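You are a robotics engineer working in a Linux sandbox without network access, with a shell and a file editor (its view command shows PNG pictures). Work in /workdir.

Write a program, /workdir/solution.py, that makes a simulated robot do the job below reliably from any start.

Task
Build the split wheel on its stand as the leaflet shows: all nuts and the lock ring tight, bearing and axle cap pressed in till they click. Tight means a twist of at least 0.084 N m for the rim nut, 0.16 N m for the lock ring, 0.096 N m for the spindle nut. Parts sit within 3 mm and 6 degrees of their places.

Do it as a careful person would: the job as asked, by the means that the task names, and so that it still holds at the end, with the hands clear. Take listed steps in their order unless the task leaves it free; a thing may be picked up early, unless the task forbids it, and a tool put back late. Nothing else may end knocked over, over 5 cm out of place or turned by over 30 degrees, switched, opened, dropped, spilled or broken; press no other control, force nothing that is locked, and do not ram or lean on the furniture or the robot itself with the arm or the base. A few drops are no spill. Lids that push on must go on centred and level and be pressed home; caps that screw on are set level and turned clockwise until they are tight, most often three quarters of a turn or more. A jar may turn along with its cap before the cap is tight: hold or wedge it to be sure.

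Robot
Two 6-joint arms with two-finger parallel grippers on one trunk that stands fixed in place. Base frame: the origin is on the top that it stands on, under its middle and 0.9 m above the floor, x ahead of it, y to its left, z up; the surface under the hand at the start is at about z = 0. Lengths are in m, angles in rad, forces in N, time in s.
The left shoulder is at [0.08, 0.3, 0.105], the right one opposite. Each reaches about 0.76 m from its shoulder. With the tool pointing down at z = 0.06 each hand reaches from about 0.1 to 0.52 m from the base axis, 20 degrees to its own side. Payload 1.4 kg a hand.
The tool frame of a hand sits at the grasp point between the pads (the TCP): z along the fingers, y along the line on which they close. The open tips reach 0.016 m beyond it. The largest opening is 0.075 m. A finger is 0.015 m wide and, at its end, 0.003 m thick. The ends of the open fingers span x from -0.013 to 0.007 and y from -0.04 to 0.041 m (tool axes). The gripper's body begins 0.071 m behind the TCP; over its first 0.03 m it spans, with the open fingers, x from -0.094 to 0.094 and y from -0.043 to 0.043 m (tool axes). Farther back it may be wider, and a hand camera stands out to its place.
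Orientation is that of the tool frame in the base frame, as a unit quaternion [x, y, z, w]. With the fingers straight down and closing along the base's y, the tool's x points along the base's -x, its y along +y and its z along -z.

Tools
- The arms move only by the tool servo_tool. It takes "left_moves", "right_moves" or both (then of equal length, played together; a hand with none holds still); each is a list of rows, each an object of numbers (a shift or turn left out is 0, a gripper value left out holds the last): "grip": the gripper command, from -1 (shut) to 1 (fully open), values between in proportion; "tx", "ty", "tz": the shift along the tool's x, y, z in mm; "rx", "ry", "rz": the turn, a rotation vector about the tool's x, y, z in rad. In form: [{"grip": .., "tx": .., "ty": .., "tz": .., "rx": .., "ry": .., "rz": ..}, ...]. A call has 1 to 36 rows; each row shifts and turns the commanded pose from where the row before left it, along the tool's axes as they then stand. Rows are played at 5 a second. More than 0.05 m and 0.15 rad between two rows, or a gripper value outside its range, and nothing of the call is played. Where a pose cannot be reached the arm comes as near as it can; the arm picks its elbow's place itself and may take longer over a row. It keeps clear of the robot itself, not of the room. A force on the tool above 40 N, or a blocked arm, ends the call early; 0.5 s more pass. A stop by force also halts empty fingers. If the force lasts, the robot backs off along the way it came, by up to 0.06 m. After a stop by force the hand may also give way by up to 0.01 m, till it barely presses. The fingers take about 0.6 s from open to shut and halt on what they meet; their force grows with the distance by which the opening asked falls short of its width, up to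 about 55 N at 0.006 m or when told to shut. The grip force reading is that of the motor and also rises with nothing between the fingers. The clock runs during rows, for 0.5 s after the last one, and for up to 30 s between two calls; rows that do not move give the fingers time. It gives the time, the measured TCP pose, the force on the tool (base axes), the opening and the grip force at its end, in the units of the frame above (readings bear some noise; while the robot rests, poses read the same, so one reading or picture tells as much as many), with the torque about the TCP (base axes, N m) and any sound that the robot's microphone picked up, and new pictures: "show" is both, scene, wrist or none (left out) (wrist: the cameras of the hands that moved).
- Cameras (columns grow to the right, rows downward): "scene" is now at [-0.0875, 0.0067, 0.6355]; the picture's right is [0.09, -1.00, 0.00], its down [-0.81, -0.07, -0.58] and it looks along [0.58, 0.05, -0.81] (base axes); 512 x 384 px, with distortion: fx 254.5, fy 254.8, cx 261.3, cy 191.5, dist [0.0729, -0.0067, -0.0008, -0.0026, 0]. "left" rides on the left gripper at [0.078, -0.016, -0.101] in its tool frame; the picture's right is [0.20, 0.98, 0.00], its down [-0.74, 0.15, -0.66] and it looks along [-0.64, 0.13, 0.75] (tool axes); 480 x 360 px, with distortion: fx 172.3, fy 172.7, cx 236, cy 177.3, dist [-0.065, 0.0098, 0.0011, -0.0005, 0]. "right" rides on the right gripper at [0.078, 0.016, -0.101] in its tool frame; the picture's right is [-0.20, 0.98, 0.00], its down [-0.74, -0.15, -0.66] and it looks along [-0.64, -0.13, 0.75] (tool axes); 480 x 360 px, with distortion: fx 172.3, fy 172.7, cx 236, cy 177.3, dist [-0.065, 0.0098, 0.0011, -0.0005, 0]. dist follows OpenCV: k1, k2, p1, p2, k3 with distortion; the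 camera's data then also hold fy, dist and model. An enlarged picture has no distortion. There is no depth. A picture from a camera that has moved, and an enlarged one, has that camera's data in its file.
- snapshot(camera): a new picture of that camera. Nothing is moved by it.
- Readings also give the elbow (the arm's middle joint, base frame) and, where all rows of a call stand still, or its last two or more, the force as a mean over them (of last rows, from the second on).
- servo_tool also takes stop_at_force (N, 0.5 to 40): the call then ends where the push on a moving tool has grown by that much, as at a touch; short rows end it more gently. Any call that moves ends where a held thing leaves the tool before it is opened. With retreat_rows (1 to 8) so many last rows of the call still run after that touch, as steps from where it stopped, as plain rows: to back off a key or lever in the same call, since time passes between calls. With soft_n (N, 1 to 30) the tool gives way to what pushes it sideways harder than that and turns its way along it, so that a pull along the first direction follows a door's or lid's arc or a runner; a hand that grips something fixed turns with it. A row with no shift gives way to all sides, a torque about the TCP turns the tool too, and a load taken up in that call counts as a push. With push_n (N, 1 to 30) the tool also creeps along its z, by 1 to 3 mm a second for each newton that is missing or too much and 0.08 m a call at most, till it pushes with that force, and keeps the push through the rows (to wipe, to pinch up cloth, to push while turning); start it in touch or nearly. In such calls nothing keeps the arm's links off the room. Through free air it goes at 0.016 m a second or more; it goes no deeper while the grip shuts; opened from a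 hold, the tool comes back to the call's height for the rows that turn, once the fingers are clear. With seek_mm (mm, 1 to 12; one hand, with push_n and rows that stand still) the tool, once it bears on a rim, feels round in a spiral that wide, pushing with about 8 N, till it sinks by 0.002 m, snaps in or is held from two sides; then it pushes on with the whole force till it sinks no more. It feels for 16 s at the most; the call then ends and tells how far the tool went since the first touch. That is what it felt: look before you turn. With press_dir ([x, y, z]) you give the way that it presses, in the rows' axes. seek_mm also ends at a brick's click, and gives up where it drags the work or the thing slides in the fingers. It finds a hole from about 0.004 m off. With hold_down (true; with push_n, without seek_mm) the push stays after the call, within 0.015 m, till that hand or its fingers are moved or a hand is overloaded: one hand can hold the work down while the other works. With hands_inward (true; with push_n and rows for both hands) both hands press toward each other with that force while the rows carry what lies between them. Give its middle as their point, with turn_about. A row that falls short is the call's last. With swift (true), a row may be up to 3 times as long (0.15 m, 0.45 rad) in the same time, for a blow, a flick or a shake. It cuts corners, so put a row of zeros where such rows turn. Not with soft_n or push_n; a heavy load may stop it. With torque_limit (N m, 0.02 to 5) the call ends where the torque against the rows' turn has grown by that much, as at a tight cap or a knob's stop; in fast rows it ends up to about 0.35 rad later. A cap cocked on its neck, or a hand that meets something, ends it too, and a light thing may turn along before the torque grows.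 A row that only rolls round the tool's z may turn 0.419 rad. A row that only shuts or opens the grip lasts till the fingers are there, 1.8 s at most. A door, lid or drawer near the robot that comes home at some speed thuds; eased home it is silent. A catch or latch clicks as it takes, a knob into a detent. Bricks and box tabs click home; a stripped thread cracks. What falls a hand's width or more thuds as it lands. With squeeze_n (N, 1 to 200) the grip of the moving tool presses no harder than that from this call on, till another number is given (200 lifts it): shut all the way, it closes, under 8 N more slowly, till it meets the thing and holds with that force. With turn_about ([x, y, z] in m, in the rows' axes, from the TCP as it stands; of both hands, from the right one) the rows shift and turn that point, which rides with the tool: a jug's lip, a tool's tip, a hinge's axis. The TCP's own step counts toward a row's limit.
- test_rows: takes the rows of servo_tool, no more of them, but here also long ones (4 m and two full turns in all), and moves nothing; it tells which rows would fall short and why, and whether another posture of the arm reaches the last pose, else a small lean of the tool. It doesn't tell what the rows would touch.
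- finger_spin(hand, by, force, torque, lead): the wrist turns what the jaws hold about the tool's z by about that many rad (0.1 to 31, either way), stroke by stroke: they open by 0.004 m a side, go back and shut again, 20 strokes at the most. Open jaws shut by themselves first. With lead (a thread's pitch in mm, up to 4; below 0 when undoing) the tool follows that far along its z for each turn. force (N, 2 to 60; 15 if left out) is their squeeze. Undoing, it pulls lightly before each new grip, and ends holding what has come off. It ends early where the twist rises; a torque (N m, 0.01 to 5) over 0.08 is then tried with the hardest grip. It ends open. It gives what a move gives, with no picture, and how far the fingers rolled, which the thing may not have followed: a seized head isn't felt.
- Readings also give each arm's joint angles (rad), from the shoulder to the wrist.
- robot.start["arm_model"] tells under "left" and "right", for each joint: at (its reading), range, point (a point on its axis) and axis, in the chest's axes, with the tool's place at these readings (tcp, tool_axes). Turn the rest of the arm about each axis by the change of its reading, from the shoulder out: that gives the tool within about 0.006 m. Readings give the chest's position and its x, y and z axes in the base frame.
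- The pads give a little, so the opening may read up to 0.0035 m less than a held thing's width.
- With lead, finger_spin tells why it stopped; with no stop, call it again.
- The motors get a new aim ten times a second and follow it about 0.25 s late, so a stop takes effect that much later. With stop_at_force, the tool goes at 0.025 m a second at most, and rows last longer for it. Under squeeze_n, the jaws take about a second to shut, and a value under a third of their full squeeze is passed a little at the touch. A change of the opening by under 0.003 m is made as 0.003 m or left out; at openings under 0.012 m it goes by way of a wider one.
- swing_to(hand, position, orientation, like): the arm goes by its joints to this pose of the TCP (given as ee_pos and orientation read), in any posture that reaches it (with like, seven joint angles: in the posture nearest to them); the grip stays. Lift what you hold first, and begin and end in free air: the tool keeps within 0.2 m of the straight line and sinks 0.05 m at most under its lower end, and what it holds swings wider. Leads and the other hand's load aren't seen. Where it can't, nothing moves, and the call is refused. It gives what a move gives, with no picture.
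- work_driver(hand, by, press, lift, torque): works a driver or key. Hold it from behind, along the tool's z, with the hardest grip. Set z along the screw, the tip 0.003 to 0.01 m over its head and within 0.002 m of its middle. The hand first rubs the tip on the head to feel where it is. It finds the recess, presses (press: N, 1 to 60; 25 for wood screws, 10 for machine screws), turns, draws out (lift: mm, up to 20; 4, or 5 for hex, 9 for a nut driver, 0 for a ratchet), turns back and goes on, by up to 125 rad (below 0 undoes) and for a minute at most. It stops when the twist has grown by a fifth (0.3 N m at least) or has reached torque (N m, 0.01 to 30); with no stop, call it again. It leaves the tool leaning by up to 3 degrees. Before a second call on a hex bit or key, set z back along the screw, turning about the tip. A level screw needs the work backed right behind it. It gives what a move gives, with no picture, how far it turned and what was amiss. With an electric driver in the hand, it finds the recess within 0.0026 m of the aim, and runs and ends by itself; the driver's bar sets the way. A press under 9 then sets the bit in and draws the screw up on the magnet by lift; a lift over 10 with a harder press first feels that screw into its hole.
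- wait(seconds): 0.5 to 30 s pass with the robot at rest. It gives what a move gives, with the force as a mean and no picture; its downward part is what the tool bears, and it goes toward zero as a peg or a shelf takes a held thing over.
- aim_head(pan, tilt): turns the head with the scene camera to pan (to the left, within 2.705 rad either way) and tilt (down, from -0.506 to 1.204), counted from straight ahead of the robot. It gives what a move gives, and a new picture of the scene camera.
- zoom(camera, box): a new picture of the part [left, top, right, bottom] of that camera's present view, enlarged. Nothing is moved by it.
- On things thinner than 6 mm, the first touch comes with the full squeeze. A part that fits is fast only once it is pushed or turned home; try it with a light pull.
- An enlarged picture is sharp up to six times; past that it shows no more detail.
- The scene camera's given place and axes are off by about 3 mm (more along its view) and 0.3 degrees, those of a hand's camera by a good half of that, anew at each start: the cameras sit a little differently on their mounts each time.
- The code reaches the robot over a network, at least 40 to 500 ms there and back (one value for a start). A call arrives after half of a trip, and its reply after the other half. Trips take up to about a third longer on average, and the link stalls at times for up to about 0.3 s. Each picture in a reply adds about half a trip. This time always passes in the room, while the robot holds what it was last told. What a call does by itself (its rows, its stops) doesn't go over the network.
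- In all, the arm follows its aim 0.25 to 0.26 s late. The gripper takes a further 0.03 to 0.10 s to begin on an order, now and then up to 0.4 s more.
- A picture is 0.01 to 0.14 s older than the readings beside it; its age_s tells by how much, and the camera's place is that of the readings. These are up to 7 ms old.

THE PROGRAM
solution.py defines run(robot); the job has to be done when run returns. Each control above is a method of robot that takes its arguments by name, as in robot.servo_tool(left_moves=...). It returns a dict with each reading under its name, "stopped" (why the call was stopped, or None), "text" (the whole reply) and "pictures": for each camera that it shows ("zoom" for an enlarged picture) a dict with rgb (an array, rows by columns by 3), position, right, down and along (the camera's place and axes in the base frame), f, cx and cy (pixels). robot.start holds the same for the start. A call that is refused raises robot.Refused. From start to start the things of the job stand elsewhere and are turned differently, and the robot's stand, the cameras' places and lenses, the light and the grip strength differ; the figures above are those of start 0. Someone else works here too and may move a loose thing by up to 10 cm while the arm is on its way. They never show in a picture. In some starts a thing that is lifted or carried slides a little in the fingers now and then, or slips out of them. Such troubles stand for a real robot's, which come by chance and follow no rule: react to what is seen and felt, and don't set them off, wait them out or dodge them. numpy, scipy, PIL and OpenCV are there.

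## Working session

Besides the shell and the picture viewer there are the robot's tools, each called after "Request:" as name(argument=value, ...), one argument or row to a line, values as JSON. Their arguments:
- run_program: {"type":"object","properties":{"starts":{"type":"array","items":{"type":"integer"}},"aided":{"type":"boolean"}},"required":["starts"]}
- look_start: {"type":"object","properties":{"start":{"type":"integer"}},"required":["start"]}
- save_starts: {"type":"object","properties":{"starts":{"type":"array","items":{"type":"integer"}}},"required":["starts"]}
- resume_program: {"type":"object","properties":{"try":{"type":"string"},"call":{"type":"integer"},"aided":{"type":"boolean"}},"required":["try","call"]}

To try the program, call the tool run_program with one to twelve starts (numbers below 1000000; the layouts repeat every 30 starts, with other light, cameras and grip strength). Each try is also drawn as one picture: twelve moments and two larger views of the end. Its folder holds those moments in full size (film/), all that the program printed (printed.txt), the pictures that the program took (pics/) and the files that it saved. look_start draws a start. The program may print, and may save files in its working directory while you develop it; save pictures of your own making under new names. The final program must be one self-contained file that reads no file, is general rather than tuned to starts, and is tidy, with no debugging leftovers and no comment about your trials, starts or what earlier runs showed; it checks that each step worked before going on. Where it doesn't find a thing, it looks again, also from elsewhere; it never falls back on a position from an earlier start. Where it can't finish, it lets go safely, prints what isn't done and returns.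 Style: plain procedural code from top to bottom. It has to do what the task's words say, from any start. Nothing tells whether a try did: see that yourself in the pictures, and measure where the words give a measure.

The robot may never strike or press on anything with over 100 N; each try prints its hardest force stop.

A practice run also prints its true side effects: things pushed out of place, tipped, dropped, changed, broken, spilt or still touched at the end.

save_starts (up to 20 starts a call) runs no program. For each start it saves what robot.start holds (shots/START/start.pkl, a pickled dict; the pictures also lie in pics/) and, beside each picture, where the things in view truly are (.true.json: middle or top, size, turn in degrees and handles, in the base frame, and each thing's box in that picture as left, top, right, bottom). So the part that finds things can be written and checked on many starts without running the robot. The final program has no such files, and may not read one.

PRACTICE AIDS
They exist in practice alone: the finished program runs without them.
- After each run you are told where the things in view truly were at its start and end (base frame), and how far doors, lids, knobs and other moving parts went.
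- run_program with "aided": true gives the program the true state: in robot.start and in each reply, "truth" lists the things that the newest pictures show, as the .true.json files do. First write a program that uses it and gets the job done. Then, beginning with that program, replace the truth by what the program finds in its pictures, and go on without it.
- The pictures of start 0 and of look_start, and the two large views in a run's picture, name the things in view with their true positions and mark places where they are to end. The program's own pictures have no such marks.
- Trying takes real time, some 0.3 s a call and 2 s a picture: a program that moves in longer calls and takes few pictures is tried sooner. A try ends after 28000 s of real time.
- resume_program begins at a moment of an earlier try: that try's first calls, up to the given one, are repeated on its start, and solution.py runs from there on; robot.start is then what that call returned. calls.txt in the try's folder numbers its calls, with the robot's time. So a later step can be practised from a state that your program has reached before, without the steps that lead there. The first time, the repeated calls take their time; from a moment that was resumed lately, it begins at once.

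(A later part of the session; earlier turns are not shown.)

Request:
run_program(
  starts=[0,1,2,3,7],
  aided=true,
)

```text
start 0: the program ran to its end; ended at 376 s after 160 calls; force stops 0; side effects: none; picture: runs/025_start0/film.png
truly, at the start (base frame, m): solid tyre middle [0.324, 0.294, 0.028], turned -90.0 degrees; outer rim middle [0.352, -0.178, 0.019], turned -90.0 degrees; rim washer middle [0.272, 0.422, 0.019], turned -90.0 degrees; rim washer middle [0.312, 0.422, 0.019], turned -90.0 degrees; rim washer middle [0.352, 0.422, 0.019], turned -90.0 degrees; disc spacer middle [0.244, -0.01, 0.013], turned -90.0 degrees; brake rotor middle [0.262, -0.279, 0.024], turned -90.0 degrees; spacer tube middle [0.24, -0.158, 0.028], turned -90.0 degrees; axle spacer middle [0.308, -0.07, 0.014], turned -90.0 degrees; wide washer middle [0.23, 0.176, 0.02], turned -90.0 degrees; rim nut middle [0.36, -0.018, 0.014], turned -90.0 degrees; rim nut middle [0.36, -0.062, 0.014], turned -90.0 degrees; rim nut middle [0.402, -0.018, 0.014], turned -90.0 degrees; rim nut middle [0.402, -0.062, 0.014], turned -90.0 degrees; lock ring middle [0.244, -0.08, 0.014], turned -90.0 degrees; hub bearing middle [0.308, -0.022, 0.013], turned -90.0 degrees
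truly, at the end (base frame, m): solid tyre middle [0.314, 0.092, 0.047], turned -88.0 degrees; outer rim middle [0.352, -0.178, 0.019], turned -90.0 degrees; rim washer middle [0.272, 0.422, 0.019], turned -90.0 degrees; rim washer middle [0.312, 0.422, 0.019], turned -90.0 degrees; rim washer middle [0.352, 0.422, 0.019], turned -90.0 degrees; disc spacer middle [0.244, -0.01, 0.013], turned -90.0 degrees; brake rotor middle [0.262, -0.279, 0.024], turned -90.0 degrees; spacer tube middle [0.24, -0.158, 0.028], turned -90.0 degrees; axle spacer middle [0.258, 0.217, 0.014], turned 45.0 degrees; wide washer middle [0.23, 0.176, 0.02], turned -90.0 degrees; rim nut middle [0.298, -0.067, 0.014], turned 30.0 degrees; rim nut middle [0.36, -0.062, 0.014], turned -90.0 degrees; rim nut middle [0.402, -0.018, 0.014], turned -90.0 degrees; rim nut middle [0.402, -0.062, 0.014], turned -90.0 degrees; lock ring middle [0.244, -0.08, 0.014], turned -90.0 degrees; hub bearing middle [0.308, -0.022, 0.013], turned -90.0 degrees
144 EXP freed rim nut
159 EXP freed axle spacer
end 160 376.2

start 1: the program ran to its end; ended at 531 s after 225 calls; force stops 0; side effects: none; picture: runs/025_start1/film.png
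truly, at the start (base frame, m): solid tyre middle [0.324, 0.294, 0.028], turned -90.0 degrees; outer rim middle [0.352, -0.178, 0.019], turned -90.0 degrees; rim washer middle [0.272, 0.422, 0.019], turned -90.0 degrees; rim washer middle [0.312, 0.422, 0.019], turned -90.0 degrees; rim washer middle [0.352, 0.422, 0.019], turned -90.0 degrees; disc spacer middle [0.244, -0.01, 0.013], turned -90.0 degrees; brake rotor middle [0.262, -0.279, 0.024], turned -90.0 degrees; spacer tube middle [0.24, -0.158, 0.028], turned -90.0 degrees; axle spacer middle [0.308, -0.07, 0.014], turned -90.0 degrees; wide washer middle [0.23, 0.176, 0.02], turned -90.0 degrees; rim nut middle [0.36, -0.018, 0.014], turned -90.0 degrees; rim nut middle [0.36, -0.062, 0.014], turned -90.0 degrees; rim nut middle [0.402, -0.018, 0.014], turned -90.0 degrees; rim nut middle [0.402, -0.062, 0.014], turned -90.0 degrees; lock ring middle [0.244, -0.08, 0.014], turned -90.0 degrees; hub bearing middle [0.308, -0.022, 0.013], turned -90.0 degrees
truly, at the end (base frame, m): solid tyre middle [0.314, 0.092, 0.047], turned -88.0 degrees; outer rim middle [0.352, -0.178, 0.019], turned -90.0 degrees; rim washer middle [0.272, 0.422, 0.019], turned -90.0 degrees; rim washer middle [0.312, 0.422, 0.019], turned -90.0 degrees; rim washer middle [0.352, 0.422, 0.019], turned -90.0 degrees; disc spacer middle [0.244, -0.01, 0.013], turned -90.0 degrees; brake rotor middle [0.262, -0.279, 0.024], turned -90.0 degrees; spacer tube middle [0.24, -0.158, 0.028], turned -90.0 degrees; axle spacer middle [0.308, -0.07, 0.014], turned -90.0 degrees; wide washer middle [0.23, 0.176, 0.02], turned -90.0 degrees; rim nut middle [0.315, 0.226, 0.014], turned 15.0 degrees; rim nut middle [0.273, 0.22, 0.014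], turned 28.0 degrees; rim nut middle [0.402, -0.018, 0.014], turned -90.0 degrees; rim nut middle [0.371, 0.215, 0.014], turned 15.0 degrees; lock ring middle [0.244, -0.08, 0.014], turned -90.0 degrees; hub bearing middle [0.308, -0.022, 0.013], turned -90.0 degrees
210 EXP freed rim nut
224 EXP freed rim nut
end 225 531.4

start 2: the program ran to its end; ended at 306 s after 134 calls; force stops 0; side effects: none; picture: runs/025_start2/film.png
truly, at the start (base frame, m): solid tyre middle [0.324, 0.294, 0.028], turned -90.0 degrees; outer rim middle [0.352, -0.178, 0.019], turned -90.0 degrees; rim washer middle [0.272, 0.422, 0.019], turned -90.0 degrees; rim washer middle [0.312, 0.422, 0.019], turned -90.0 degrees; rim washer middle [0.352, 0.422, 0.019], turned -90.0 degrees; rim washer middle [0.392, 0.422, 0.019], turned -90.0 degrees; disc spacer middle [0.244, -0.01, 0.013], turned -90.0 degrees; brake rotor middle [0.262, -0.279, 0.024], turned -90.0 degrees; spacer tube middle [0.24, -0.158, 0.028], turned -90.0 degrees; axle spacer middle [0.308, -0.07, 0.014], turned -90.0 degrees; wide washer middle [0.23, 0.176, 0.02], turned -90.0 degrees; rim nut middle [0.36, -0.062, 0.014], turned -90.0 degrees; rim nut middle [0.402, -0.018, 0.014], turned -90.0 degrees; rim nut middle [0.402, -0.062, 0.014], turned -90.0 degrees; lock ring middle [0.244, -0.08, 0.014], turned -90.0 degrees; hub bearing middle [0.308, -0.022, 0.013], turned -90.0 degrees
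truly, at the end (base frame, m): solid tyre middle [0.314, 0.092, 0.047], turned -121.0 degrees; outer rim middle [0.352, -0.178, 0.019], turned -90.0 degrees; rim washer middle [0.272, 0.422, 0.019], turned -90.0 degrees; rim washer middle [0.312, 0.422, 0.019], turned -90.0 degrees; rim washer middle [0.352, 0.422, 0.019], turned -90.0 degrees; rim washer middle [0.392, 0.422, 0.019], turned -90.0 degrees; disc spacer middle [0.244, -0.01, 0.013], turned -90.0 degrees; brake rotor middle [0.262, -0.279, 0.024], turned -90.0 degrees; spacer tube middle [0.24, -0.158, 0.028], turned -90.0 degrees; axle spacer middle [0.308, -0.07, 0.014], turned -90.0 degrees; wide washer middle [0.23, 0.176, 0.02], turned -90.0 degrees; rim nut middle [0.402, -0.018, 0.014], turned -90.0 degrees; rim nut middle [0.31, 0.227, 0.014], turned 135.0 degrees; lock ring middle [0.244, -0.08, 0.014], turned -90.0 degrees; hub bearing middle [0.308, -0.022, 0.013], turned -90.0 degrees; spindle nut middle [0.234, 0.383, 0.014], turned 60.0 degrees
72 EXP setup failed spindle nut the spindle nut could not be fitted
133 EXP freed rim nut
end 134 305.8

start 3: the program ran to its end; ended at 353 s after 150 calls; force stops 0; side effects: none; picture: runs/025_start3/film.png
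truly, at the start (base frame, m): solid tyre middle [0.324, 0.294, 0.028], turned -90.0 degrees; outer rim middle [0.352, -0.178, 0.019], turned -90.0 degrees; rim washer middle [0.272, 0.422, 0.019], turned -90.0 degrees; rim washer middle [0.312, 0.422, 0.019], turned -90.0 degrees; rim washer middle [0.352, 0.422, 0.019], turned -90.0 degrees; disc spacer middle [0.244, -0.01, 0.013], turned -90.0 degrees; brake rotor middle [0.262, -0.279, 0.024], turned -90.0 degrees; spacer tube middle [0.24, -0.158, 0.028], turned -90.0 degrees; axle spacer middle [0.308, -0.07, 0.014], turned -90.0 degrees; wide washer middle [0.23, 0.176, 0.02], turned -90.0 degrees; rim nut middle [0.36, -0.062, 0.014], turned -90.0 degrees; rim nut middle [0.402, -0.018, 0.014], turned -90.0 degrees; rim nut middle [0.402, -0.062, 0.014], turned -90.0 degrees; lock ring middle [0.244, -0.08, 0.014], turned -90.0 degrees; hub bearing middle [0.308, -0.022, 0.013], turned -90.0 degrees; spindle nut middle [0.219, 0.114, 0.014], turned -90.0 degrees
truly, at the end (base frame, m): solid tyre middle [0.313, 0.093, 0.047], turned -88.0 degrees; outer rim middle [0.352, -0.178, 0.019], turned -90.0 degrees; rim washer middle [0.272, 0.422, 0.019], turned -90.0 degrees; rim washer middle [0.312, 0.422, 0.019], turned -90.0 degrees; rim washer middle [0.352, 0.422, 0.019], turned -90.0 degrees; disc spacer middle [0.312, 0.243, 0.013], turned 15.0 degrees; brake rotor middle [0.262, -0.279, 0.024], turned -90.0 degrees; spacer tube middle [0.24, -0.158, 0.028], turned -90.0 degrees; axle spacer middle [0.308, -0.07, 0.014], turned -90.0 degrees; wide washer middle [0.23, 0.176, 0.02], turned -90.0 degrees; rim nut middle [0.256, 0.214, 0.014], turned 45.0 degrees; rim nut middle [0.231, 0.244, 0.014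], turned 30.0 degrees; lock ring middle [0.244, -0.08, 0.014], turned -90.0 degrees; hub bearing middle [0.308, -0.022, 0.013], turned -90.0 degrees; spindle nut middle [0.234, 0.384, 0.014], turned 60.0 degrees; axle cap middle [0.402, 0.186, 0.016], turned -90.0 degrees
121 EXP freed rim nut
149 EXP freed rim nut
end 150 352.9

start 7: the program ran to its end; ended at 497 s after 182 calls; force stops 0; side effects: none; picture: runs/025_start7/film.png
truly, at the start (base frame, m): solid tyre middle [0.324, 0.294, 0.028], turned -90.0 degrees; outer rim middle [0.352, -0.178, 0.019], turned -90.0 degrees; rim washer middle [0.272, 0.422, 0.019], turned -90.0 degrees; rim washer middle [0.312, 0.422, 0.019], turned -90.0 degrees; rim washer middle [0.352, 0.422, 0.019], turned -90.0 degrees; rim washer middle [0.392, 0.422, 0.019], turned -90.0 degrees; disc spacer middle [0.244, -0.01, 0.013], turned -90.0 degrees; brake rotor middle [0.262, -0.279, 0.024], turned -90.0 degrees; spacer tube middle [0.24, -0.158, 0.028], turned -90.0 degrees; axle spacer middle [0.308, -0.07, 0.014], turned -90.0 degrees; wide washer middle [0.23, 0.176, 0.02], turned -90.0 degrees; rim nut middle [0.36, -0.018, 0.014], turned -90.0 degrees; rim nut middle [0.36, -0.062, 0.014], turned -90.0 degrees; rim nut middle [0.402, -0.018, 0.014], turned -90.0 degrees; rim nut middle [0.402, -0.062, 0.014], turned -90.0 degrees; lock ring middle [0.244, -0.08, 0.014], turned -90.0 degrees
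truly, at the end (base frame, m): solid tyre middle [0.314, 0.093, 0.047], turned -120.0 degrees; outer rim middle [0.352, -0.178, 0.019], turned -90.0 degrees; rim washer middle [0.272, 0.422, 0.019], turned -90.0 degrees; rim washer middle [0.312, 0.422, 0.019], turned -90.0 degrees; rim washer middle [0.352, 0.422, 0.019], turned -90.0 degrees; rim washer middle [0.392, 0.422, 0.019], turned -90.0 degrees; disc spacer middle [0.244, -0.01, 0.013], turned -90.0 degrees; brake rotor middle [0.262, -0.279, 0.024], turned -90.0 degrees; spacer tube middle [0.24, -0.158, 0.028], turned -90.0 degrees; axle spacer middle [0.281, -0.114, 0.014], turned -93.0 degrees; wide washer middle [0.23, 0.176, 0.02], turned -90.0 degrees; rim nut middle [0.402, -0.018, 0.014], turned -90.0 degrees; rim nut middle [0.28, -0.05, 0.014], turned 120.0 degrees; lock ring middle [0.244, -0.08, 0.014], turned -90.0 degrees; hub bearing middle [0.307, -0.022, 0.013], turned -92.0 degrees; spindle nut middle [0.234, 0.384, 0.014], turned 60.0 degrees
147 EXP freed rim nut
181 EXP freed axle cap
end 182 496.7
```

```bash
cd /workdir; for s in 0 1 2 3 7; do echo "== $s"; grep -E "PRINT|plan_nudge|NUDGE|plan_lift|covered .* (0\.[5-9]|1\.)|find |TAKE" runs/025_start$s/log.txt | cut -c1-230; done
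```

```text
== 0
  13    8.9 find hub [313.0 95.0 9.0] yaw 0 lean 0 TRUTH  0.9s
  13    8.9 find tyre [322.5 297.2 9.0] yaw -0 lean 0 TRUTH [324.0 294.0 28.0] t0 y-90.0 0.5s
  13    8.9 find outer rim [352.2 -174.8 9.0] yaw 0 lean 0 TRUTH [352.0 -178.0 19.0] t0 y-90.0 0.6s
  13    8.9 find brake rotor [262.3 -275.9 19.0] yaw -0 lean 0 TRUTH [262.0 -279.0 24.0] t0 y-90.0 1.0s
  13    8.9 find disc spacer [243.6 -7.3 9.0] yaw -0 lean 0 TRUTH [244.0 -10.0 13.0] t0 y-90.0 0.4s
  13    8.9 find axle spacer [307.9 -67.0 9.0] yaw -0 lean 0 TRUTH [308.0 -70.0 14.0] t0 y-90.0 0.4s
  13    8.9 find spacer tube [240.2 -155.3 9.0] yaw -0 lean 0 TRUTH [240.0 -158.0 28.0] t0 y-90.0 0.5s
  13    8.9 find axle cap [401.0 189.5 9.0] yaw -0 lean 0 TRUTH  0.5s
  13    8.9 find rim nut [359.6 -14.7 9.0] yaw 1 lean 0 TRUTH [360.0 -18.0 14.0] t0 y-90.0 0.6s
  13    8.9 find rim nut [401.6 -14.5 9.0] yaw 0 lean 0 TRUTH [402.0 -18.0 14.0] t0 y-90.0 0.6s
  13    8.9 find rim nut [359.8 -58.8 9.0] yaw -2 lean 0 TRUTH [360.0 -62.0 14.0] t0 y-90.0 0.6s
  13    8.9 find rim nut [401.8 -58.6 9.0] yaw -2 lean 0 TRUTH [402.0 -62.0 14.0] t0 y-90.0 0.5s
  13    8.9 find hub bearing [307.6 -19.1 9.0] yaw -0 lean 0 TRUTH  0.4s
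  13    8.9 find lock ring [243.7 -77.2 9.0] yaw 6 lean 0 TRUTH [244.0 -80.0 14.0] t0 y-90.0 0.8s
  13    8.9 find spindle nut [218.1 116.8 9.0] yaw 1 lean 0 TRUTH  0.9s
  13    8.9 find wide washer [228.6 178.7 18.0] yaw -0 lean 0 TRUTH [230.0 176.0 20.0] t0 y-90.0 0.9s
  13    8.9 find rim washer [269.9 425.2 18.0] yaw -0 lean 0 TRUTH [272.0 422.0 19.0] t0 y-90.0 1.0s
  13    8.9 find rim washer [310.0 425.3 18.0] yaw -0 lean 0 TRUTH [312.0 422.0 19.0] t0 y-90.0 1.1s
  13    8.9 find rim washer [390.0 425.6 18.0] yaw -0 lean 0 TRUTH [392.0 422.0 19.0] t0 y-90.0 1.2s
  13    8.9 find rim washer [350.1 425.4 18.0] yaw -0 lean 0 TRUTH [352.0 422.0 19.0] t0 y-90.0 1.4s
  18   38.3  =plan_lift spindle nut -> plan left cost 1.2 pitch 0  
  18   38.3  TAKE spindle nut plan left cost 1.2 pitch 0
  34   67.8  =plan_lift rim nut -> plan left cost 1.0 pitch 0  
  34   67.8  TAKE rim nut plan left cost 1.0 pitch 0
  50   96.4  =plan_lift axle spacer -> plan left cost 0.8 pitch 0  1.7s
  50   96.4  TAKE axle spacer plan left cost 0.8 pitch 0
  68  126.7 TAKE tyre plan left cost 1.5 pitch 0
  89  161.4  =plan_lift rim nut -> None  
  89  161.4   =plan_lift rim nut -> plan left cost 20.6 pitch 10  
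  89  161.4   =plan_lift rim nut -> None  
  89  161.4   =plan_lift rim nut -> plan left cost 10.9 pitch 0  1.3s
  89  161.4   =plan_lift rim nut -> plan left cost 1.0 pitch 0  1.2s
  89  161.4   =plan_lift rim nut -> plan left cost 4.7 pitch 0  
  89  161.4   =plan_lift rim nut -> plan left cost 6.1 pitch 10  
  89  161.4   =plan_lift rim nut -> plan left cost 6.3 pitch 10  
  89  161.4   =plan_lift rim nut -> plan left cost 11.3 pitch 10  
  89  161.4   =plan_lift rim nut -> plan left cost 13.4 pitch 10  
  89  161.4   =plan_lift rim nut -> plan left cost 7.1 pitch 10  1.0s
  89  161.4   =plan_lift rim nut -> plan left cost 12.3 pitch 10  
  89  161.4  =plan_nudge rim nut -> nudge right [335.0 6.1 24.0] yaw 9 lean 61 by [18.4 -4.9 0.00] frees 1 cost 16.6  23.5s
  89  161.4  NUDGE rim nut nudge right [335.0 6.1 24.0] yaw 9 lean 61 by [18.4 -4.9 0.00] frees 1 cost 16.6
 104  219.3  find rim nut [368.9 11.7 9.0] yaw 17 lean 0 TRUTH [369.0 9.0 14.0] t0 y-74.0 0.5s
 104  219.3  =plan_lift rim nut -> None  
 104  219.3   =plan_lift rim nut -> plan left cost 20.6 pitch 10  
 104  219.3   =plan_lift rim nut -> plan left cost 21.9 pitch 10  
 104  219.3   =plan_lift rim nut -> plan left cost 7.2 pitch 10  
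 104  219.3   =plan_lift rim nut -> plan left cost 7.4 pitch 10  
 104  219.3   =plan_lift rim nut -> plan left cost 7.5 pitch 10  
 104  219.3   =plan_lift rim nut -> plan left cost 8.0 pitch 10  
 104  219.3   =plan_lift rim nut -> plan left cost 7.9 pitch 10  1.2s
 104  219.3   =plan_lift rim nut -> plan left cost 8.1 pitch 10  1.2s
 104  219.3   =plan_lift rim nut -> plan left cost 9.2 pitch 10  1.2s
 104  219.3   =plan_lift rim nut -> plan left cost 13.0 pitch 10  1.0s
 104  219.3  =plan_nudge rim nut -> nudge right [345.6 5.5 26.7] yaw 29 lean 55 by [14.0 0.00 0.00] frees 1 cost 14.7  18.7s
 104  219.3  NUDGE rim nut nudge right [345.6 5.5 26.7] yaw 29 lean 55 by [14.0 0.00 0.00] frees 1 cost 14.7
 113  254.3  find rim nut [371.5 11.1 9.0] yaw 13 lean 0 TRUTH [372.0 8.0 14.0] t0 y-77.0 0.5s
 113  254.3  =plan_lift rim nut -> None  
 113  254.3   =plan_lift rim nut -> plan left cost 18.7 pitch 10  
 113  254.3   =plan_lift rim nut -> plan left cost 6.9 pitch 10  
 113  254.3   =plan_lift rim nut -> plan left cost 4.2 pitch 0  
 113  254.3   =plan_lift rim nut -> plan left cost 3.0 pitch 0  
 113  254.3   =plan_lift rim nut -> plan left cost 13.3 pitch 10  
 113  254.3   =plan_lift rim nut -> plan left cost 12.6 pitch 10  
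 113  254.3   =plan_lift rim nut -> plan left cost 13.8 pitch 10  
 113  254.3   =plan_lift rim nut -> plan left cost 7.9 pitch 10  1.2s
 113  254.3   =plan_lift rim nut -> plan left cost 18.8 pitch 10  
 113  254.3  =plan_nudge rim nut -> nudge right [382.5 19.7 28.5] yaw 54 lean 46 by [-20.5 -20.5 0.00] frees 1 cost 15.0  14.0s
 113  254.3  NUDGE rim nut nudge right [382.5 19.7 28.5] yaw 54 lean 46 by [-20.5 -20.5 0.00] frees 1 cost 15.0
 124  289.9  find rim nut [361.9 2.0 9.0] yaw 12 lean 0 TRUTH [362.0 -1.0 14.0] t0 y-75.0 0.6s
 124  289.9  =plan_lift rim nut -> plan right cost 12.5 pitch 10  1.3s
 124  289.9  TAKE rim nut plan right cost 12.5 pitch 10
 127  302.9    covered rim nut 0.68
 129  305.6    covered rim nut 0.90
 131  308.3    covered rim nut 0.75
 133  311.0    covered rim nut 0.70
 144  330.0 PRINT EXP freed rim nut
 144  330.0  =plan_lift axle spacer -> plan left cost 12.3 pitch 20  1.4s
 144  330.0  TAKE axle spacer plan left cost 12.3 pitch 20
 146  346.4   covered axle spacer 0.72
 148  348.8    covered axle spacer 0.85
 159  372.4 PRINT EXP freed axle spacer
 159  372.4 PRINT Fitted the tyre.
 159  372.4 PRINT Fitted the outer rim.
 159  372.4 PRINT Fitted the rim washer.
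 159  372.4 PRINT Fitted the rim washer.
 159  372.4 PRINT Fitted the rim washer.
 159  372.4 PRINT Fitted the rim washer.
 159  372.4 PRINT Fitted the rim nut.
 159  372.4 PRINT Fitted the rim nut.
 159  372.4 PRINT Fitted the rim nut.
 159  372.4 PRINT Fitted the rim nut.
 159  372.4 PRINT Fitted the disc spacer.
 159  372.4 PRINT Fitted the brake rotor.
 159  372.4 PRINT Fitted the lock ring.
 159  372.4 PRINT Fitted the spacer tube.
 159  372.4 PRINT Fitted the hub bearing.
 159  372.4 PRINT Fitted the axle spacer.
 159  372.4 PRINT Fitted the wide washer.
 159  372.4 PRINT Fitted the spindle nut.
 159  372.4 PRINT Fitted the axle cap.
== 1
  13    8.8 find hub [314.3 94.1 9.0] yaw -0 lean 0 TRUTH  0.7s
  13    8.8 find tyre [325.3 296.4 9.0] yaw -0 lean 0 TRUTH [324.0 294.0 28.0] t0 y-90.0 0.5s
  13    8.8 find outer rim [351.5 -175.8 9.0] yaw -0 lean 0 TRUTH [352.0 -178.0 19.0] t0 y-90.0 0.6s
  13    8.8 find brake rotor [260.8 -276.3 19.0] yaw -0 lean 0 TRUTH [262.0 -279.0 24.0] t0 y-90.0 1.0s
  13    8.8 find disc spacer [244.1 -7.8 9.0] yaw -0 lean 0 TRUTH [244.0 -10.0 13.0] t0 y-90.0 0.4s
  13    8.8 find axle spacer [307.9 -67.8 9.0] yaw -0 lean 0 TRUTH [308.0 -70.0 14.0] t0 y-90.0 0.4s
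  13    8.8 find spacer tube [239.6 -155.5 9.0] yaw -0 lean 0 TRUTH [240.0 -158.0 28.0] t0 y-90.0 0.5s
  13    8.8 find axle cap [403.1 188.0 9.0] yaw -0 lean 0 TRUTH  0.5s
  13    8.8 find rim nut [359.9 -59.9 9.0] yaw -2 lean 0 TRUTH [360.0 -62.0 14.0] t0 y-90.0 0.6s
  13    8.8 find rim nut [402.0 -60.1 9.0] yaw -1 lean 0 TRUTH [402.0 -62.0 14.0] t0 y-90.0 0.6s
  13    8.8 find rim nut [402.2 -16.1 9.0] yaw -0 lean 0 TRUTH [402.0 -18.0 14.0] t0 y-90.0 0.6s
  13    8.8 find rim nut [360.0 -15.9 9.0] yaw -1 lean 0 TRUTH [360.0 -18.0 14.0] t0 y-90.0 0.5s
  13    8.8 find hub bearing [308.0 -19.8 9.0] yaw -0 lean 0 TRUTH  0.4s
  13    8.8 find lock ring [243.8 -77.5 9.0] yaw 6 lean 0 TRUTH [244.0 -80.0 14.0] t0 y-90.0 0.8s
  13    8.8 find spindle nut [219.4 116.6 9.0] yaw 1 lean 0 TRUTH  1.2s
  13    8.8 find wide washer [230.4 178.8 18.0] yaw -0 lean 0 TRUTH [230.0 176.0 20.0] t0 y-90.0 1.1s
  13    8.8 find rim washer [353.8 424.5 18.0] yaw -0 lean 0 TRUTH [352.0 422.0 19.0] t0 y-90.0 1.3s
  13    8.8 find rim washer [273.8 424.6 18.0] yaw -0 lean 0 TRUTH [272.0 422.0 19.0] t0 y-90.0 1.3s
  13    8.8 find rim washer [313.8 424.6 18.0] yaw -0 lean 0 TRUTH [312.0 422.0 19.0] t0 y-90.0 1.6s
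  13    8.8 find rim washer [393.8 424.3 18.0] yaw -0 lean 0 TRUTH [392.0 422.0 19.0] t0 y-90.0 1.7s
  18   40.3  =plan_lift spindle nut -> plan left cost 1.2 pitch 0  1.0s
  18   40.3  TAKE spindle nut plan left cost 1.2 pitch 0
  32   68.1  =plan_lift rim nut -> plan left cost 1.1 pitch 0  
  32   68.1  TAKE rim nut plan left cost 1.1 pitch 0
  50  100.1  =plan_lift rim nut -> plan right cost 13.2 pitch 20  
  50  100.1  TAKE rim nut plan right cost 13.2 pitch 20
  72  150.7 TAKE tyre plan left cost 2.3 pitch 0
  76  167.5 PRINT Trouble with the tyre: it is not where it was.
  79  171.0  find tyre [295.7 290.6 9.0] yaw -0 lean 0 TRUTH [294.0 289.0 28.0] t0 y-90.0 0.3s
  79  171.0 TAKE tyre plan left cost 1.3 pitch 0
 106  213.2  =plan_lift rim nut -> None  
 106  213.2   =plan_lift rim nut -> plan left cost 16.6 pitch 10  1.1s
 106  213.2   =plan_lift rim nut -> None  
 106  213.2   =plan_lift rim nut -> plan right cost 1.8 pitch 0  1.1s
 106  213.2   =plan_lift rim nut -> plan left cost 9.4 pitch 10  
 106  213.2   =plan_lift rim nut -> plan left cost 17.0 pitch 10  
 106  213.2   =plan_lift rim nut -> plan left cost 16.6 pitch 10  
 106  213.2   =plan_lift rim nut -> plan left cost 19.4 pitch 10  
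 106  213.2   =plan_lift rim nut -> plan left cost 12.4 pitch 10  1.0s
 106  213.2  =plan_nudge rim nut -> nudge right [269.7 3.4 27.3] yaw -16 lean 50 by [14.0 0.00 0.00] frees 1 cost 16.4  14.3s
 106  213.2  NUDGE rim nut nudge right [269.7 3.4 27.3] yaw -16 lean 50 by [14.0 0.00 0.00] frees 1 cost 16.4
 108  238.2    covered rim nut 1.00
 110  241.0    covered rim nut 1.00
 116  249.3  find rim nut False 2.5s
 128  258.4  find rim nut False 3.4s
 130  271.6  find rim nut [375.7 14.8 9.0] yaw 29 lean 0 TRUTH [375.0 13.0 14.0] t0 y-60.0 0.5s
 130  271.6  =plan_lift rim nut -> None  
 130  271.6   =plan_lift rim nut -> plan left cost 16.6 pitch 10  
 130  271.6   =plan_lift rim nut -> None  
 130  271.6   =plan_lift rim nut -> plan right cost 1.9 pitch 0  1.2s
 130  271.6   =plan_lift rim nut -> plan left cost 10.0 pitch 20  
 130  271.6   =plan_lift rim nut -> plan left cost 16.6 pitch 10  
 130  271.6   =plan_lift rim nut -> plan left cost 16.8 pitch 10  
 130  271.6   =plan_lift rim nut -> plan left cost 10.3 pitch 10  1.1s
 130  271.6   =plan_lift rim nut -> plan left cost 11.9 pitch 10  1.2s
 130  271.6  =plan_nudge rim nut -> nudge right [270.3 3.9 27.3] yaw -16 lean 50 by [14.0 0.00 0.00] frees 1 cost 16.4  15.3s
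 130  271.6  NUDGE rim nut nudge right [270.3 3.9 27.3] yaw -16 lean 50 by [14.0 0.00 0.00] frees 1 cost 16.4
 132  299.2    covered rim nut 1.00
 134  302.0    covered rim nut 1.00
 136  304.7    covered rim nut 1.00
 142  313.2  find rim nut False 2.5s
 154  322.4  find rim nut False 3.6s
 156  336.0  find rim nut [375.8 14.7 9.0] yaw -29 lean 0 TRUTH [375.0 13.0 14.0] t0 y-60.0 0.5s
 156  336.0  =plan_lift rim nut -> None  
 156  336.0   =plan_lift rim nut -> None  
 156  336.0   =plan_lift rim nut -> None  
 156  336.0   =plan_lift rim nut -> plan right cost 1.8 pitch 0  
 156  336.0   =plan_lift rim nut -> plan left cost 8.8 pitch 10  
 156  336.0   =plan_lift rim nut -> plan left cost 17.0 pitch 10  
 156  336.0   =plan_lift rim nut -> plan left cost 16.5 pitch 10  
 156  336.0   =plan_lift rim nut -> plan left cost 19.3 pitch 10  
 156  336.0   =plan_lift rim nut -> plan left cost 12.7 pitch 10  
 156  336.0  =plan_nudge rim nut -> nudge right [350.8 8.6 25.0] yaw 26 lean 64 by [13.5 -3.6 0.00] frees 1 cost 17.8  21.3s
 156  336.0  NUDGE rim nut nudge right [350.8 8.6 25.0] yaw 26 lean 64 by [13.5 -3.6 0.00] frees 1 cost 17.8
 168  385.1  find rim nut [381.1 12.4 9.0] yaw 27 lean 0 TRUTH [380.0 10.0 14.0] t0 y-62.0 0.6s
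 168  385.1  =plan_lift rim nut -> None  
 168  385.1   =plan_lift rim nut -> plan right cost 2.9 pitch 0  
 168  385.1  =plan_nudge rim nut -> None  3.0s
 168  385.1  =plan_lift rim nut -> plan left cost 3.9 pitch 0  
 168  385.1  TAKE rim nut plan left cost 3.9 pitch 0
 187  432.0  =plan_lift rim nut -> None  
 187  432.0   =plan_lift rim nut -> plan left cost 8.2 pitch 10  
 187  432.0   =plan_lift rim nut -> plan left cost 0.9 pitch 0  
 187  432.0   =plan_lift rim nut -> plan left cost 1.0 pitch 0  
 187  432.0   =plan_lift rim nut -> plan right cost 3.4 pitch 0  
 187  432.0   =plan_lift rim nut -> plan left cost 17.7 pitch 10  
 187  432.0  =plan_nudge rim nut -> nudge right [390.9 22.8 26.2] yaw -30 lean 46 by [-27.0 -46.8 0.00] frees 1 cost 20.9  11.5s
 187  432.0  NUDGE rim nut nudge right [390.9 22.8 26.2] yaw -30 lean 46 by [-27.0 -46.8 0.00] frees 1 cost 20.9
 189  454.0    covered rim nut 1.00
 195  464.3  find rim nut [373.8 -0.21 9.0] yaw -24 lean 0 TRUTH [373.0 -2.0 14.0] t0 y-56.0 0.4s
 195  464.3  =plan_lift rim nut -> plan left cost 14.0 pitch 0  
 195  464.3  TAKE rim nut plan left cost 14.0 pitch 0
 197  478.3   covered rim nut 0.82
 199  480.7    covered rim nut 1.00
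 210  500.2 PRINT EXP freed rim nut
 210  500.2  =plan_lift rim nut -> plan left cost 22.9 pitch 42  
 210  500.2  TAKE rim nut plan left cost 22.9 pitch 42
 224  527.0 PRINT EXP freed rim nut
 224  527.0 PRINT Fitted the tyre.
 224  527.0 PRINT Fitted the outer rim.
 224  527.0 PRINT Fitted the rim washer.
 224  527.0 PRINT Fitted the rim washer.
 224  527.0 PRINT Fitted the rim washer.
 224  527.0 PRINT Fitted the rim washer.
 224  527.0 PRINT Fitted the rim nut.
 224  527.0 PRINT Fitted the rim nut.
 224  527.0 PRINT Fitted the rim nut.
 224  527.0 PRINT Fitted the rim nut.
 224  527.0 PRINT Fitted the disc spacer.
 224  527.0 PRINT Fitted the brake rotor.
 224  527.0 PRINT Fitted the lock ring.
 224  527.0 PRINT Fitted the spacer tube.
 224  527.0 PRINT Fitted the hub bearing.
 224  527.0 PRINT Fitted the axle spacer.
 224  527.0 PRINT Fitted the wide washer.
 224  527.0 PRINT Fitted the spindle nut.
 224  527.0 PRINT Fitted the axle cap.
== 2
  13    9.1 find hub [317.9 92.0 9.0] yaw -0 lean 0 TRUTH [308.0 -22.0 13.0] t0 y-90.0 0.8s
  13    9.1 find tyre [329.0 294.3 9.0] yaw -0 lean 0 TRUTH [324.0 294.0 28.0] t0 y-90.0 0.5s
  13    9.1 find outer rim [354.9 -177.8 9.0] yaw -0 lean 0 TRUTH [352.0 -178.0 19.0] t0 y-90.0 0.6s
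  13    9.1 find brake rotor [264.3 -278.2 19.0] yaw -0 lean 0 TRUTH [262.0 -279.0 24.0] t0 y-90.0 1.0s
  13    9.1 find disc spacer [247.8 -9.7 9.0] yaw -0 lean 0 TRUTH [244.0 -10.0 13.0] t0 y-90.0 0.4s
  13    9.1 find axle spacer [311.5 -69.8 9.0] yaw -0 lean 0 TRUTH [308.0 -70.0 14.0] t0 y-90.0 0.4s
< truncated lines 228-263 >
 102  212.8   =plan_lift rim nut -> plan left cost 2.2 pitch 0  1.1s
 102  212.8   =plan_lift rim nut -> plan left cost 3.1 pitch 0  
 102  212.8   =plan_lift rim nut -> plan right cost 25.2 pitch 42  
 102  212.8   =plan_lift rim nut -> plan right cost 21.9 pitch 35  
 102  212.8   =plan_lift rim nut -> plan left cost 15.6 pitch 0  
 102  212.8   =plan_lift rim nut -> plan left cost 13.4 pitch 0  1.1s
 102  212.8  =plan_nudge rim nut -> nudge right [320.2 -6.1 26.7] yaw 29 lean 55 by [44.0 0.00 0.00] frees 1 cost 14.2  15.7s
 102  212.8  NUDGE rim nut nudge right [320.2 -6.1 26.7] yaw 29 lean 55 by [44.0 0.00 0.00] frees 1 cost 14.2
 114  256.6  find rim nut [365.3 -5.2 9.0] yaw -20 lean 0 TRUTH [361.0 -5.0 14.0] t0 y71.0 0.6s
 114  256.6  =plan_lift rim nut -> plan left cost 14.1 pitch 0  
 114  256.6  TAKE rim nut plan left cost 14.1 pitch 0
 116  271.8   covered rim nut 1.00
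 118  274.7    covered rim nut 1.00
 120  277.8    covered rim nut 1.00
 122  281.1    covered rim nut 1.00
 133  301.3 PRINT EXP freed rim nut
 133  301.3 PRINT Fitted the tyre.
 133  301.3 PRINT Fitted the outer rim.
 133  301.3 PRINT Fitted the rim washer.
 133  301.3 PRINT Fitted the rim washer.
 133  301.3 PRINT Fitted the rim washer.
 133  301.3 PRINT Fitted the rim washer.
 133  301.3 PRINT Fitted the rim nut.
 133  301.3 PRINT Fitted the rim nut.
 133  301.3 PRINT Fitted the rim nut.
 133  301.3 PRINT Fitted the rim nut.
 133  301.3 PRINT Fitted the disc spacer.
 133  301.3 PRINT Fitted the brake rotor.
 133  301.3 PRINT Fitted the lock ring.
 133  301.3 PRINT Fitted the spacer tube.
 133  301.3 PRINT Fitted the hub bearing.
 133  301.3 PRINT Fitted the axle spacer.
 133  301.3 PRINT Fitted the wide washer.
 133  301.3 PRINT Fitted the spindle nut.
 133  301.3 PRINT Fitted the axle cap.
== 3
  13    9.0 find hub [313.7 99.7 9.0] yaw 0 lean 0 TRUTH [308.0 -22.0 13.0] t0 y-90.0 0.7s
  13    9.0 find tyre [323.8 302.1 9.0] yaw -0 lean 0 TRUTH [324.0 294.0 28.0] t0 y-90.0 0.5s
  13    9.0 find outer rim [352.1 -169.9 9.0] yaw 0 lean 0 TRUTH [352.0 -178.0 19.0] t0 y-90.0 0.5s
  13    9.0 find brake rotor [261.9 -270.8 19.0] yaw -0 lean 0 TRUTH [262.0 -279.0 24.0] t0 y-90.0 1.0s
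  13    9.0 find disc spacer [244.0 -2.4 9.0] yaw -0 lean 0 TRUTH [244.0 -10.0 13.0] t0 y-90.0 0.4s
  13    9.0 find axle spacer [308.2 -62.1 9.0] yaw -0 lean 0 TRUTH [308.0 -70.0 14.0] t0 y-90.0 0.4s
  13    9.0 find spacer tube [240.3 -150.4 9.0] yaw -0 lean 0 TRUTH [240.0 -158.0 28.0] t0 y-90.0 0.5s
  13    9.0 find axle cap [402.3 194.2 9.0] yaw -0 lean 0 TRUTH  0.6s
  13    9.0 find rim nut [359.8 -9.9 9.0] yaw 0 lean 0 TRUTH [402.0 -18.0 14.0] t0 y-90.0 0.7s
  13    9.0 find rim nut [402.2 -9.9 9.0] yaw 0 lean 0 TRUTH [402.0 -18.0 14.0] t0 y-90.0 0.6s
  13    9.0 find rim nut [359.9 -54.1 9.0] yaw -2 lean 0 TRUTH [360.0 -62.0 14.0] t0 y-90.0 0.6s
  13    9.0 find rim nut [402.2 -54.0 9.0] yaw -2 lean 0 TRUTH [402.0 -62.0 14.0] t0 y-90.0 0.6s
  13    9.0 find hub bearing [308.0 -14.2 9.0] yaw -0 lean 0 TRUTH [308.0 -22.0 13.0] t0 y-90.0 0.7s
  13    9.0 find lock ring [243.9 -72.3 9.0] yaw 6 lean 0 TRUTH [244.0 -80.0 14.0] t0 y-90.0 0.8s
  13    9.0 find spindle nut [218.8 121.7 9.0] yaw 1 lean 0 TRUTH  1.1s
  13    9.0 find wide washer [229.9 183.3 18.0] yaw -0 lean 0 TRUTH [230.0 176.0 20.0] t0 y-90.0 0.8s
  13    9.0 find rim washer [311.6 430.3 18.0] yaw -0 lean 0 TRUTH [312.0 422.0 19.0] t0 y-90.0 1.3s
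  13    9.0 find rim washer [351.6 430.4 18.0] yaw -0 lean 0 TRUTH [352.0 422.0 19.0] t0 y-90.0 1.4s
  13    9.0 find rim washer [271.7 430.1 18.0] yaw -0 lean 0 TRUTH [272.0 422.0 19.0] t0 y-90.0 1.6s
  13    9.0 find rim washer [391.6 430.5 18.0] yaw -0 lean 0 TRUTH [392.0 422.0 19.0] t0 y-90.0 2.7s
  18   41.8  =plan_lift spindle nut -> plan left cost 1.2 pitch 0  1.1s
  18   41.8  TAKE spindle nut plan left cost 1.2 pitch 0
  32   70.8  =plan_lift rim nut -> plan left cost 1.0 pitch 0  
  32   70.8  TAKE rim nut plan left cost 1.0 pitch 0
  46   98.0  =plan_lift rim nut -> plan left cost 16.1 pitch 35  
  46   98.0  TAKE rim nut plan left cost 16.1 pitch 35
  60  123.4 TAKE tyre plan left cost 1.5 pitch 0
  85  166.5  =plan_lift rim nut -> None  
  85  166.5   =plan_lift rim nut -> plan left cost 6.7 pitch 10  1.2s
  85  166.5   =plan_lift rim nut -> plan left cost 5.4 pitch 0  
  85  166.5   =plan_lift rim nut -> plan left cost 1.0 pitch 0  
  85  166.5   =plan_lift rim nut -> plan left cost 1.2 pitch 0  
  85  166.5   =plan_lift rim nut -> plan left cost 3.3 pitch 0  
  85  166.5   =plan_lift rim nut -> plan left cost 8.2 pitch 10  
  85  166.5   =plan_lift rim nut -> plan left cost 8.8 pitch 10  1.1s
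  85  166.5  =plan_nudge rim nut -> nudge right [395.6 37.4 28.3] yaw 60 lean 45 by [-17.0 -29.4 0.00] frees 1 cost 15.3  12.6s
  85  166.5  NUDGE rim nut nudge right [395.6 37.4 28.3] yaw 60 lean 45 by [-17.0 -29.4 0.00] frees 1 cost 15.3
 100  211.0  find rim nut [376.5 8.8 9.0] yaw 18 lean 0 TRUTH [376.0 1.0 14.0] t0 y-70.0 0.7s
 100  211.0  =plan_lift rim nut -> plan left cost 15.3 pitch 10  
 100  211.0  TAKE rim nut plan left cost 15.3 pitch 10
 121  260.2 PRINT EXP freed rim nut
 121  260.2  =plan_lift rim nut -> None  
 121  260.2   =plan_lift rim nut -> plan left cost 18.2 pitch 10  
 121  260.2   =plan_lift rim nut -> None  
 121  260.2   =plan_lift rim nut -> plan left cost 1.0 pitch 0  
 121  260.2   =plan_lift rim nut -> plan left cost 0.8 pitch 0  1.0s
 121  260.2   =plan_lift rim nut -> plan left cost 7.6 pitch 10  
 121  260.2   =plan_lift rim nut -> None  
 121  260.2  =plan_nudge rim nut -> nudge right [257.6 22.1 26.3] yaw -44 lean 50 by [7.0 -12.1 0.00] frees 0 cost 37.2  17.4s
 121  260.2  =plan_lift disc spacer -> plan left cost 2.3 pitch 0  1.2s
 121  260.2  TAKE disc spacer plan left cost 2.3 pitch 0
 124  289.2    covered disc spacer 0.50
 135  313.6  =plan_lift rim nut -> plan left cost 11.1 pitch 20  1.4s
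 135  313.6  TAKE rim nut plan left cost 11.1 pitch 20
 136  322.8   covered rim nut 0.53
 138  325.2    covered rim nut 0.85
 149  348.7 PRINT EXP freed rim nut
 149  348.7 PRINT Fitted the tyre.
 149  348.7 PRINT Fitted the outer rim.
 149  348.7 PRINT Fitted the rim washer.
 149  348.7 PRINT Fitted the rim washer.
 149  348.7 PRINT Fitted the rim washer.
 149  348.7 PRINT Fitted the rim washer.
 149  348.7 PRINT Fitted the rim nut.
 149  348.7 PRINT Fitted the rim nut.
 149  348.7 PRINT Fitted the rim nut.
 149  348.7 PRINT Fitted the rim nut.
 149  348.7 PRINT Fitted the disc spacer.
 149  348.7 PRINT Fitted the brake rotor.
 149  348.7 PRINT Fitted the lock ring.
 149  348.7 PRINT Fitted the spacer tube.
 149  348.7 PRINT Fitted the hub bearing.
 149  348.7 PRINT Fitted the axle spacer.
 149  348.7 PRINT Fitted the wide washer.
 149  348.7 PRINT Fitted the spindle nut.
 149  348.7 PRINT Fitted the axle cap.
== 7
  13    9.3 find hub [313.7 93.8 9.0] yaw 0 lean 0 TRUTH [308.0 -22.0 13.0] t0 y-90.0 0.8s
  13    9.3 find tyre [322.9 296.0 9.0] yaw -0 lean 0 TRUTH [324.0 294.0 28.0] t0 y-90.0 0.5s
  13    9.3 find outer rim [353.1 -175.8 9.0] yaw 0 lean 0 TRUTH [352.0 -178.0 19.0] t0 y-90.0 0.6s
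  13    9.3 find brake rotor [263.3 -277.0 19.0] yaw -0 lean 0 TRUTH [262.0 -279.0 24.0] t0 y-90.0 1.1s
  13    9.3 find disc spacer [244.3 -8.7 9.0] yaw -0 lean 0 TRUTH [244.0 -10.0 13.0] t0 y-90.0 0.4s
  13    9.3 find axle spacer [308.5 -68.1 9.0] yaw -0 lean 0 TRUTH [308.0 -70.0 14.0] t0 y-90.0 0.5s
  13    9.3 find spacer tube [240.9 -156.4 9.0] yaw -0 lean 0 TRUTH [240.0 -158.0 28.0] t0 y-90.0 0.5s
  13    9.3 find axle cap [401.5 188.5 9.0] yaw -0 lean 0 TRUTH  0.5s
  13    9.3 find rim nut [402.6 -59.7 9.0] yaw -1 lean 0 TRUTH [402.0 -62.0 14.0] t0 y-90.0 0.6s
  13    9.3 find rim nut [360.5 -59.9 9.0] yaw -2 lean 0 TRUTH [360.0 -62.0 14.0] t0 y-90.0 0.6s
  13    9.3 find rim nut [402.5 -15.7 9.0] yaw 0 lean 0 TRUTH [402.0 -18.0 14.0] t0 y-90.0 0.6s
  13    9.3 find rim nut [360.3 -15.9 9.0] yaw -1 lean 0 TRUTH [402.0 -18.0 14.0] t0 y-90.0 0.5s
  13    9.3 find hub bearing [308.3 -20.2 9.0] yaw -0 lean 0 TRUTH [308.0 -22.0 13.0] t0 y-90.0 0.4s
  13    9.3 find lock ring [244.6 -78.5 9.0] yaw -5 lean 0 TRUTH [244.0 -80.0 14.0] t0 y-90.0 0.8s
  13    9.3 find spindle nut [218.6 115.3 9.0] yaw 1 lean 0 TRUTH  1.2s
  13    9.3 find wide washer [229.2 177.5 18.0] yaw -0 lean 0 TRUTH [230.0 176.0 20.0] t0 y-90.0 1.1s
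  13    9.3 find rim washer [390.4 424.6 18.0] yaw -0 lean 0 TRUTH [392.0 422.0 19.0] t0 y-90.0 1.2s
  13    9.3 find rim washer [350.3 424.3 18.0] yaw -0 lean 0 TRUTH [352.0 422.0 19.0] t0 y-90.0 1.4s
  13    9.3 find rim washer [270.3 423.9 18.0] yaw -0 lean 0 TRUTH [272.0 422.0 19.0] t0 y-90.0 1.3s
  13    9.3 find rim washer [310.3 424.2 18.0] yaw -0 lean 0 TRUTH [312.0 422.0 19.0] t0 y-90.0 1.4s
  18   44.4  =plan_lift spindle nut -> plan left cost 1.2 pitch 0  1.1s
  18   44.4  TAKE spindle nut plan left cost 1.2 pitch 0
  34   79.5  =plan_lift rim nut -> plan right cost 13.3 pitch 20  
  34   79.5  TAKE rim nut plan right cost 13.3 pitch 20
  61  139.0  =plan_lift axle cap -> plan left cost 16.8 pitch 35  
  61  139.0  TAKE axle cap plan left cost 16.8 pitch 35
  76  173.8 TAKE tyre plan left cost 1.6 pitch 10
 101  223.6  =plan_lift rim nut -> None  
 101  223.6   =plan_lift rim nut -> plan left cost 19.0 pitch 28  
 101  223.6   =plan_lift rim nut -> None  
 101  223.6   =plan_lift rim nut -> None  
 101  223.6   =plan_lift rim nut -> None  
 101  223.6   =plan_lift rim nut -> plan left cost 1.4 pitch 0  1.2s
 101  223.6   =plan_lift rim nut -> plan left cost 3.4 pitch 0  1.1s
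 101  223.6   =plan_lift rim nut -> plan right cost 21.9 pitch 35  1.0s
 101  223.6   =plan_lift rim nut -> plan right cost 24.4 pitch 42  
 101  223.6   =plan_lift rim nut -> None  1.0s
 101  223.6  =plan_nudge rim nut -> nudge right [307.1 -4.4 28.2] yaw 20 lean 46 by [54.0 0.00 0.00] frees 1 cost 13.9  14.0s
 101  223.6  NUDGE rim nut nudge right [307.1 -4.4 28.2] yaw 20 lean 46 by [54.0 0.00 0.00] frees 1 cost 13.9
 109  260.6  find rim nut [337.1 -1.7 9.0] yaw 17 lean 0 TRUTH [337.0 -4.0 14.0] t0 y48.0 0.5s
 109  260.6  =plan_lift rim nut -> None  
 109  260.6   =plan_lift rim nut -> plan left cost 11.9 pitch 10  1.1s
 109  260.6   =plan_lift rim nut -> None  
 109  260.6   =plan_lift rim nut -> plan right cost 4.1 pitch 0  
 109  260.6   =plan_lift rim nut -> plan right cost 1.3 pitch 0  
 109  260.6   =plan_lift rim nut -> plan left cost 2.8 pitch 0  1.0s
 109  260.6   =plan_lift rim nut -> None  
 109  260.6   =plan_lift rim nut -> None  1.0s
 109  260.6  =plan_nudge rim nut -> nudge right [313.5 -8.3 27.4] yaw 42 lean 55 by [52.2 14.0 0.00] frees 1 cost 16.5  12.5s
 109  260.6  NUDGE rim nut nudge right [313.5 -8.3 27.4] yaw 42 lean 55 by [52.2 14.0 0.00] frees 1 cost 16.5
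 120  296.7  find rim nut [345.5 0.11 9.0] yaw -5 lean 0 TRUTH [345.0 -2.0 14.0] t0 y24.0 0.5s
 120  296.7  =plan_lift rim nut -> None  
 120  296.7   =plan_lift rim nut -> plan left cost 14.2 pitch 20  
 120  296.7   =plan_lift rim nut -> None  
 120  296.7   =plan_lift rim nut -> None  
 120  296.7   =plan_lift rim nut -> None  1.0s
 120  296.7   =plan_lift rim nut -> plan left cost 7.8 pitch 10  
 120  296.7   =plan_lift rim nut -> plan right cost 0.9 pitch 0  1.1s
 120  296.7   =plan_lift rim nut -> plan right cost 1.0 pitch 0  1.1s
 120  296.7  =plan_nudge rim nut -> nudge right [323.4 -4.5 28.2] yaw 20 lean 46 by [39.0 0.00 0.00] frees 1 cost 13.6  11.2s
 120  296.7  NUDGE rim nut nudge right [323.4 -4.5 28.2] yaw 20 lean 46 by [39.0 0.00 0.00] frees 1 cost 13.6
 131  331.0  find rim nut [348.2 -2.8 9.0] yaw -8 lean 0 TRUTH [348.0 -5.0 14.0] t0 y21.0 0.5s
 131  331.0  =plan_lift rim nut -> plan right cost 14.5 pitch 0  
 131  331.0  TAKE rim nut plan right cost 14.5 pitch 0
 132  338.8   covered rim nut 1.00
 134  341.8    covered rim nut 1.00
 136  345.1    covered rim nut 1.00
 147  367.0 PRINT EXP freed rim nut
 147  367.0  =plan_lift axle cap -> None  1.3s
 147  367.0   =plan_lift axle cap -> None  1.1s
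 147  367.0   =plan_lift axle cap -> plan right cost 12.6 pitch 0  
 147  367.0   =plan_lift axle cap -> plan left cost 8.1 pitch 10  1.1s
 147  367.0   =plan_lift axle cap -> plan left cost 2.2 pitch 0  1.3s
 147  367.0   =plan_lift axle cap -> plan right cost 1.8 pitch 0  1.4s
 147  367.0   =plan_lift axle cap -> plan right cost 0.8 pitch 0  1.4s
 147  367.0   =plan_lift axle cap -> plan right cost 1.0 pitch 0  1.3s
 147  367.0   =plan_lift axle cap -> plan right cost 2.2 pitch 0  1.2s
 147  367.0   =plan_lift axle cap -> plan right cost 1.2 pitch 0  1.1s
 147  367.0   =plan_lift axle cap -> plan right cost 0.7 pitch 0  1.7s
 147  367.0   =plan_lift axle cap -> plan right cost 1.2 pitch 0  1.2s
 147  367.0   =plan_lift axle cap -> plan right cost 1.5 pitch 0  1.2s
 147  367.0   =plan_lift axle cap -> plan right cost 0.7 pitch 0  1.1s
 147  367.0   =plan_lift axle cap -> plan right cost 1.4 pitch 0  1.2s
 147  367.0   =plan_lift axle cap -> plan right cost 14.8 pitch 20  1.1s
 147  367.0   =plan_lift axle cap -> plan right cost 1.3 pitch 0  1.4s
 147  367.0  =plan_nudge axle cap -> nudge right [265.5 3.9 24.9] yaw -30 lean 48 by [-38.1 22.0 0.00] frees 1 cost 9.0  31.9s
 147  367.0  NUDGE axle cap nudge right [265.5 3.9 24.9] yaw -30 lean 48 by [-38.1 22.0 0.00] frees 1 cost 9.0
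 149  401.1 PRINT Trouble with the axle cap: it is not where it was.
 152  405.2  find axle cap [256.5 15.3 17.5] yaw 83 lean 90 TRUTH  0.8s
 152  405.2  =plan_lift axle cap -> None  
 152  405.2   =plan_lift axle cap -> None  
 152  405.2   =plan_lift axle cap -> None  
 152  405.2   =plan_lift axle cap -> plan left cost 51.7 pitch 100  
 152  405.2   =plan_lift axle cap -> plan left cost 46.7 pitch 100  
 152  405.2   =plan_lift axle cap -> None  
 152  405.2  =plan_nudge axle cap -> nudge right [272.5 5.9 25.0] yaw -30 lean 48 by [-46.8 27.0 0.00] frees 1 cost 6.9  11.9s
 152  405.2  NUDGE axle cap nudge right [272.5 5.9 25.0] yaw -30 lean 48 by [-46.8 27.0 0.00] frees 1 cost 6.9
 161  436.3  find axle cap [204.7 35.3 22.3] yaw 2 lean 145 TRUTH  1.8s
 161  436.3  =plan_lift axle cap -> plan left cost 69.2 pitch 155  
 161  436.3  TAKE axle cap plan left cost 69.2 pitch 155
 181  492.7 PRINT EXP freed axle cap
 181  492.7 PRINT Fitted the tyre.
 181  492.7 PRINT Fitted the outer rim.
 181  492.7 PRINT Fitted the rim washer.
 181  492.7 PRINT Fitted the rim washer.
 181  492.7 PRINT Fitted the rim washer.
 181  492.7 PRINT Fitted the rim washer.
 181  492.7 PRINT Fitted the rim nut.
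 181  492.7 PRINT Fitted the rim nut.
 181  492.7 PRINT Fitted the rim nut.
 181  492.7 PRINT Fitted the rim nut.
 181  492.7 PRINT Fitted the disc spacer.
 181  492.7 PRINT Fitted the brake rotor.
 181  492.7 PRINT Fitted the lock ring.
 181  492.7 PRINT Fitted the spacer tube.
 181  492.7 PRINT Fitted the hub bearing.
 181  492.7 PRINT Fitted the axle spacer.
 181  492.7 PRINT Fitted the wide washer.
 181  492.7 PRINT Fitted the spindle nut.
 181  492.7 PRINT Fitted the axle cap.
```

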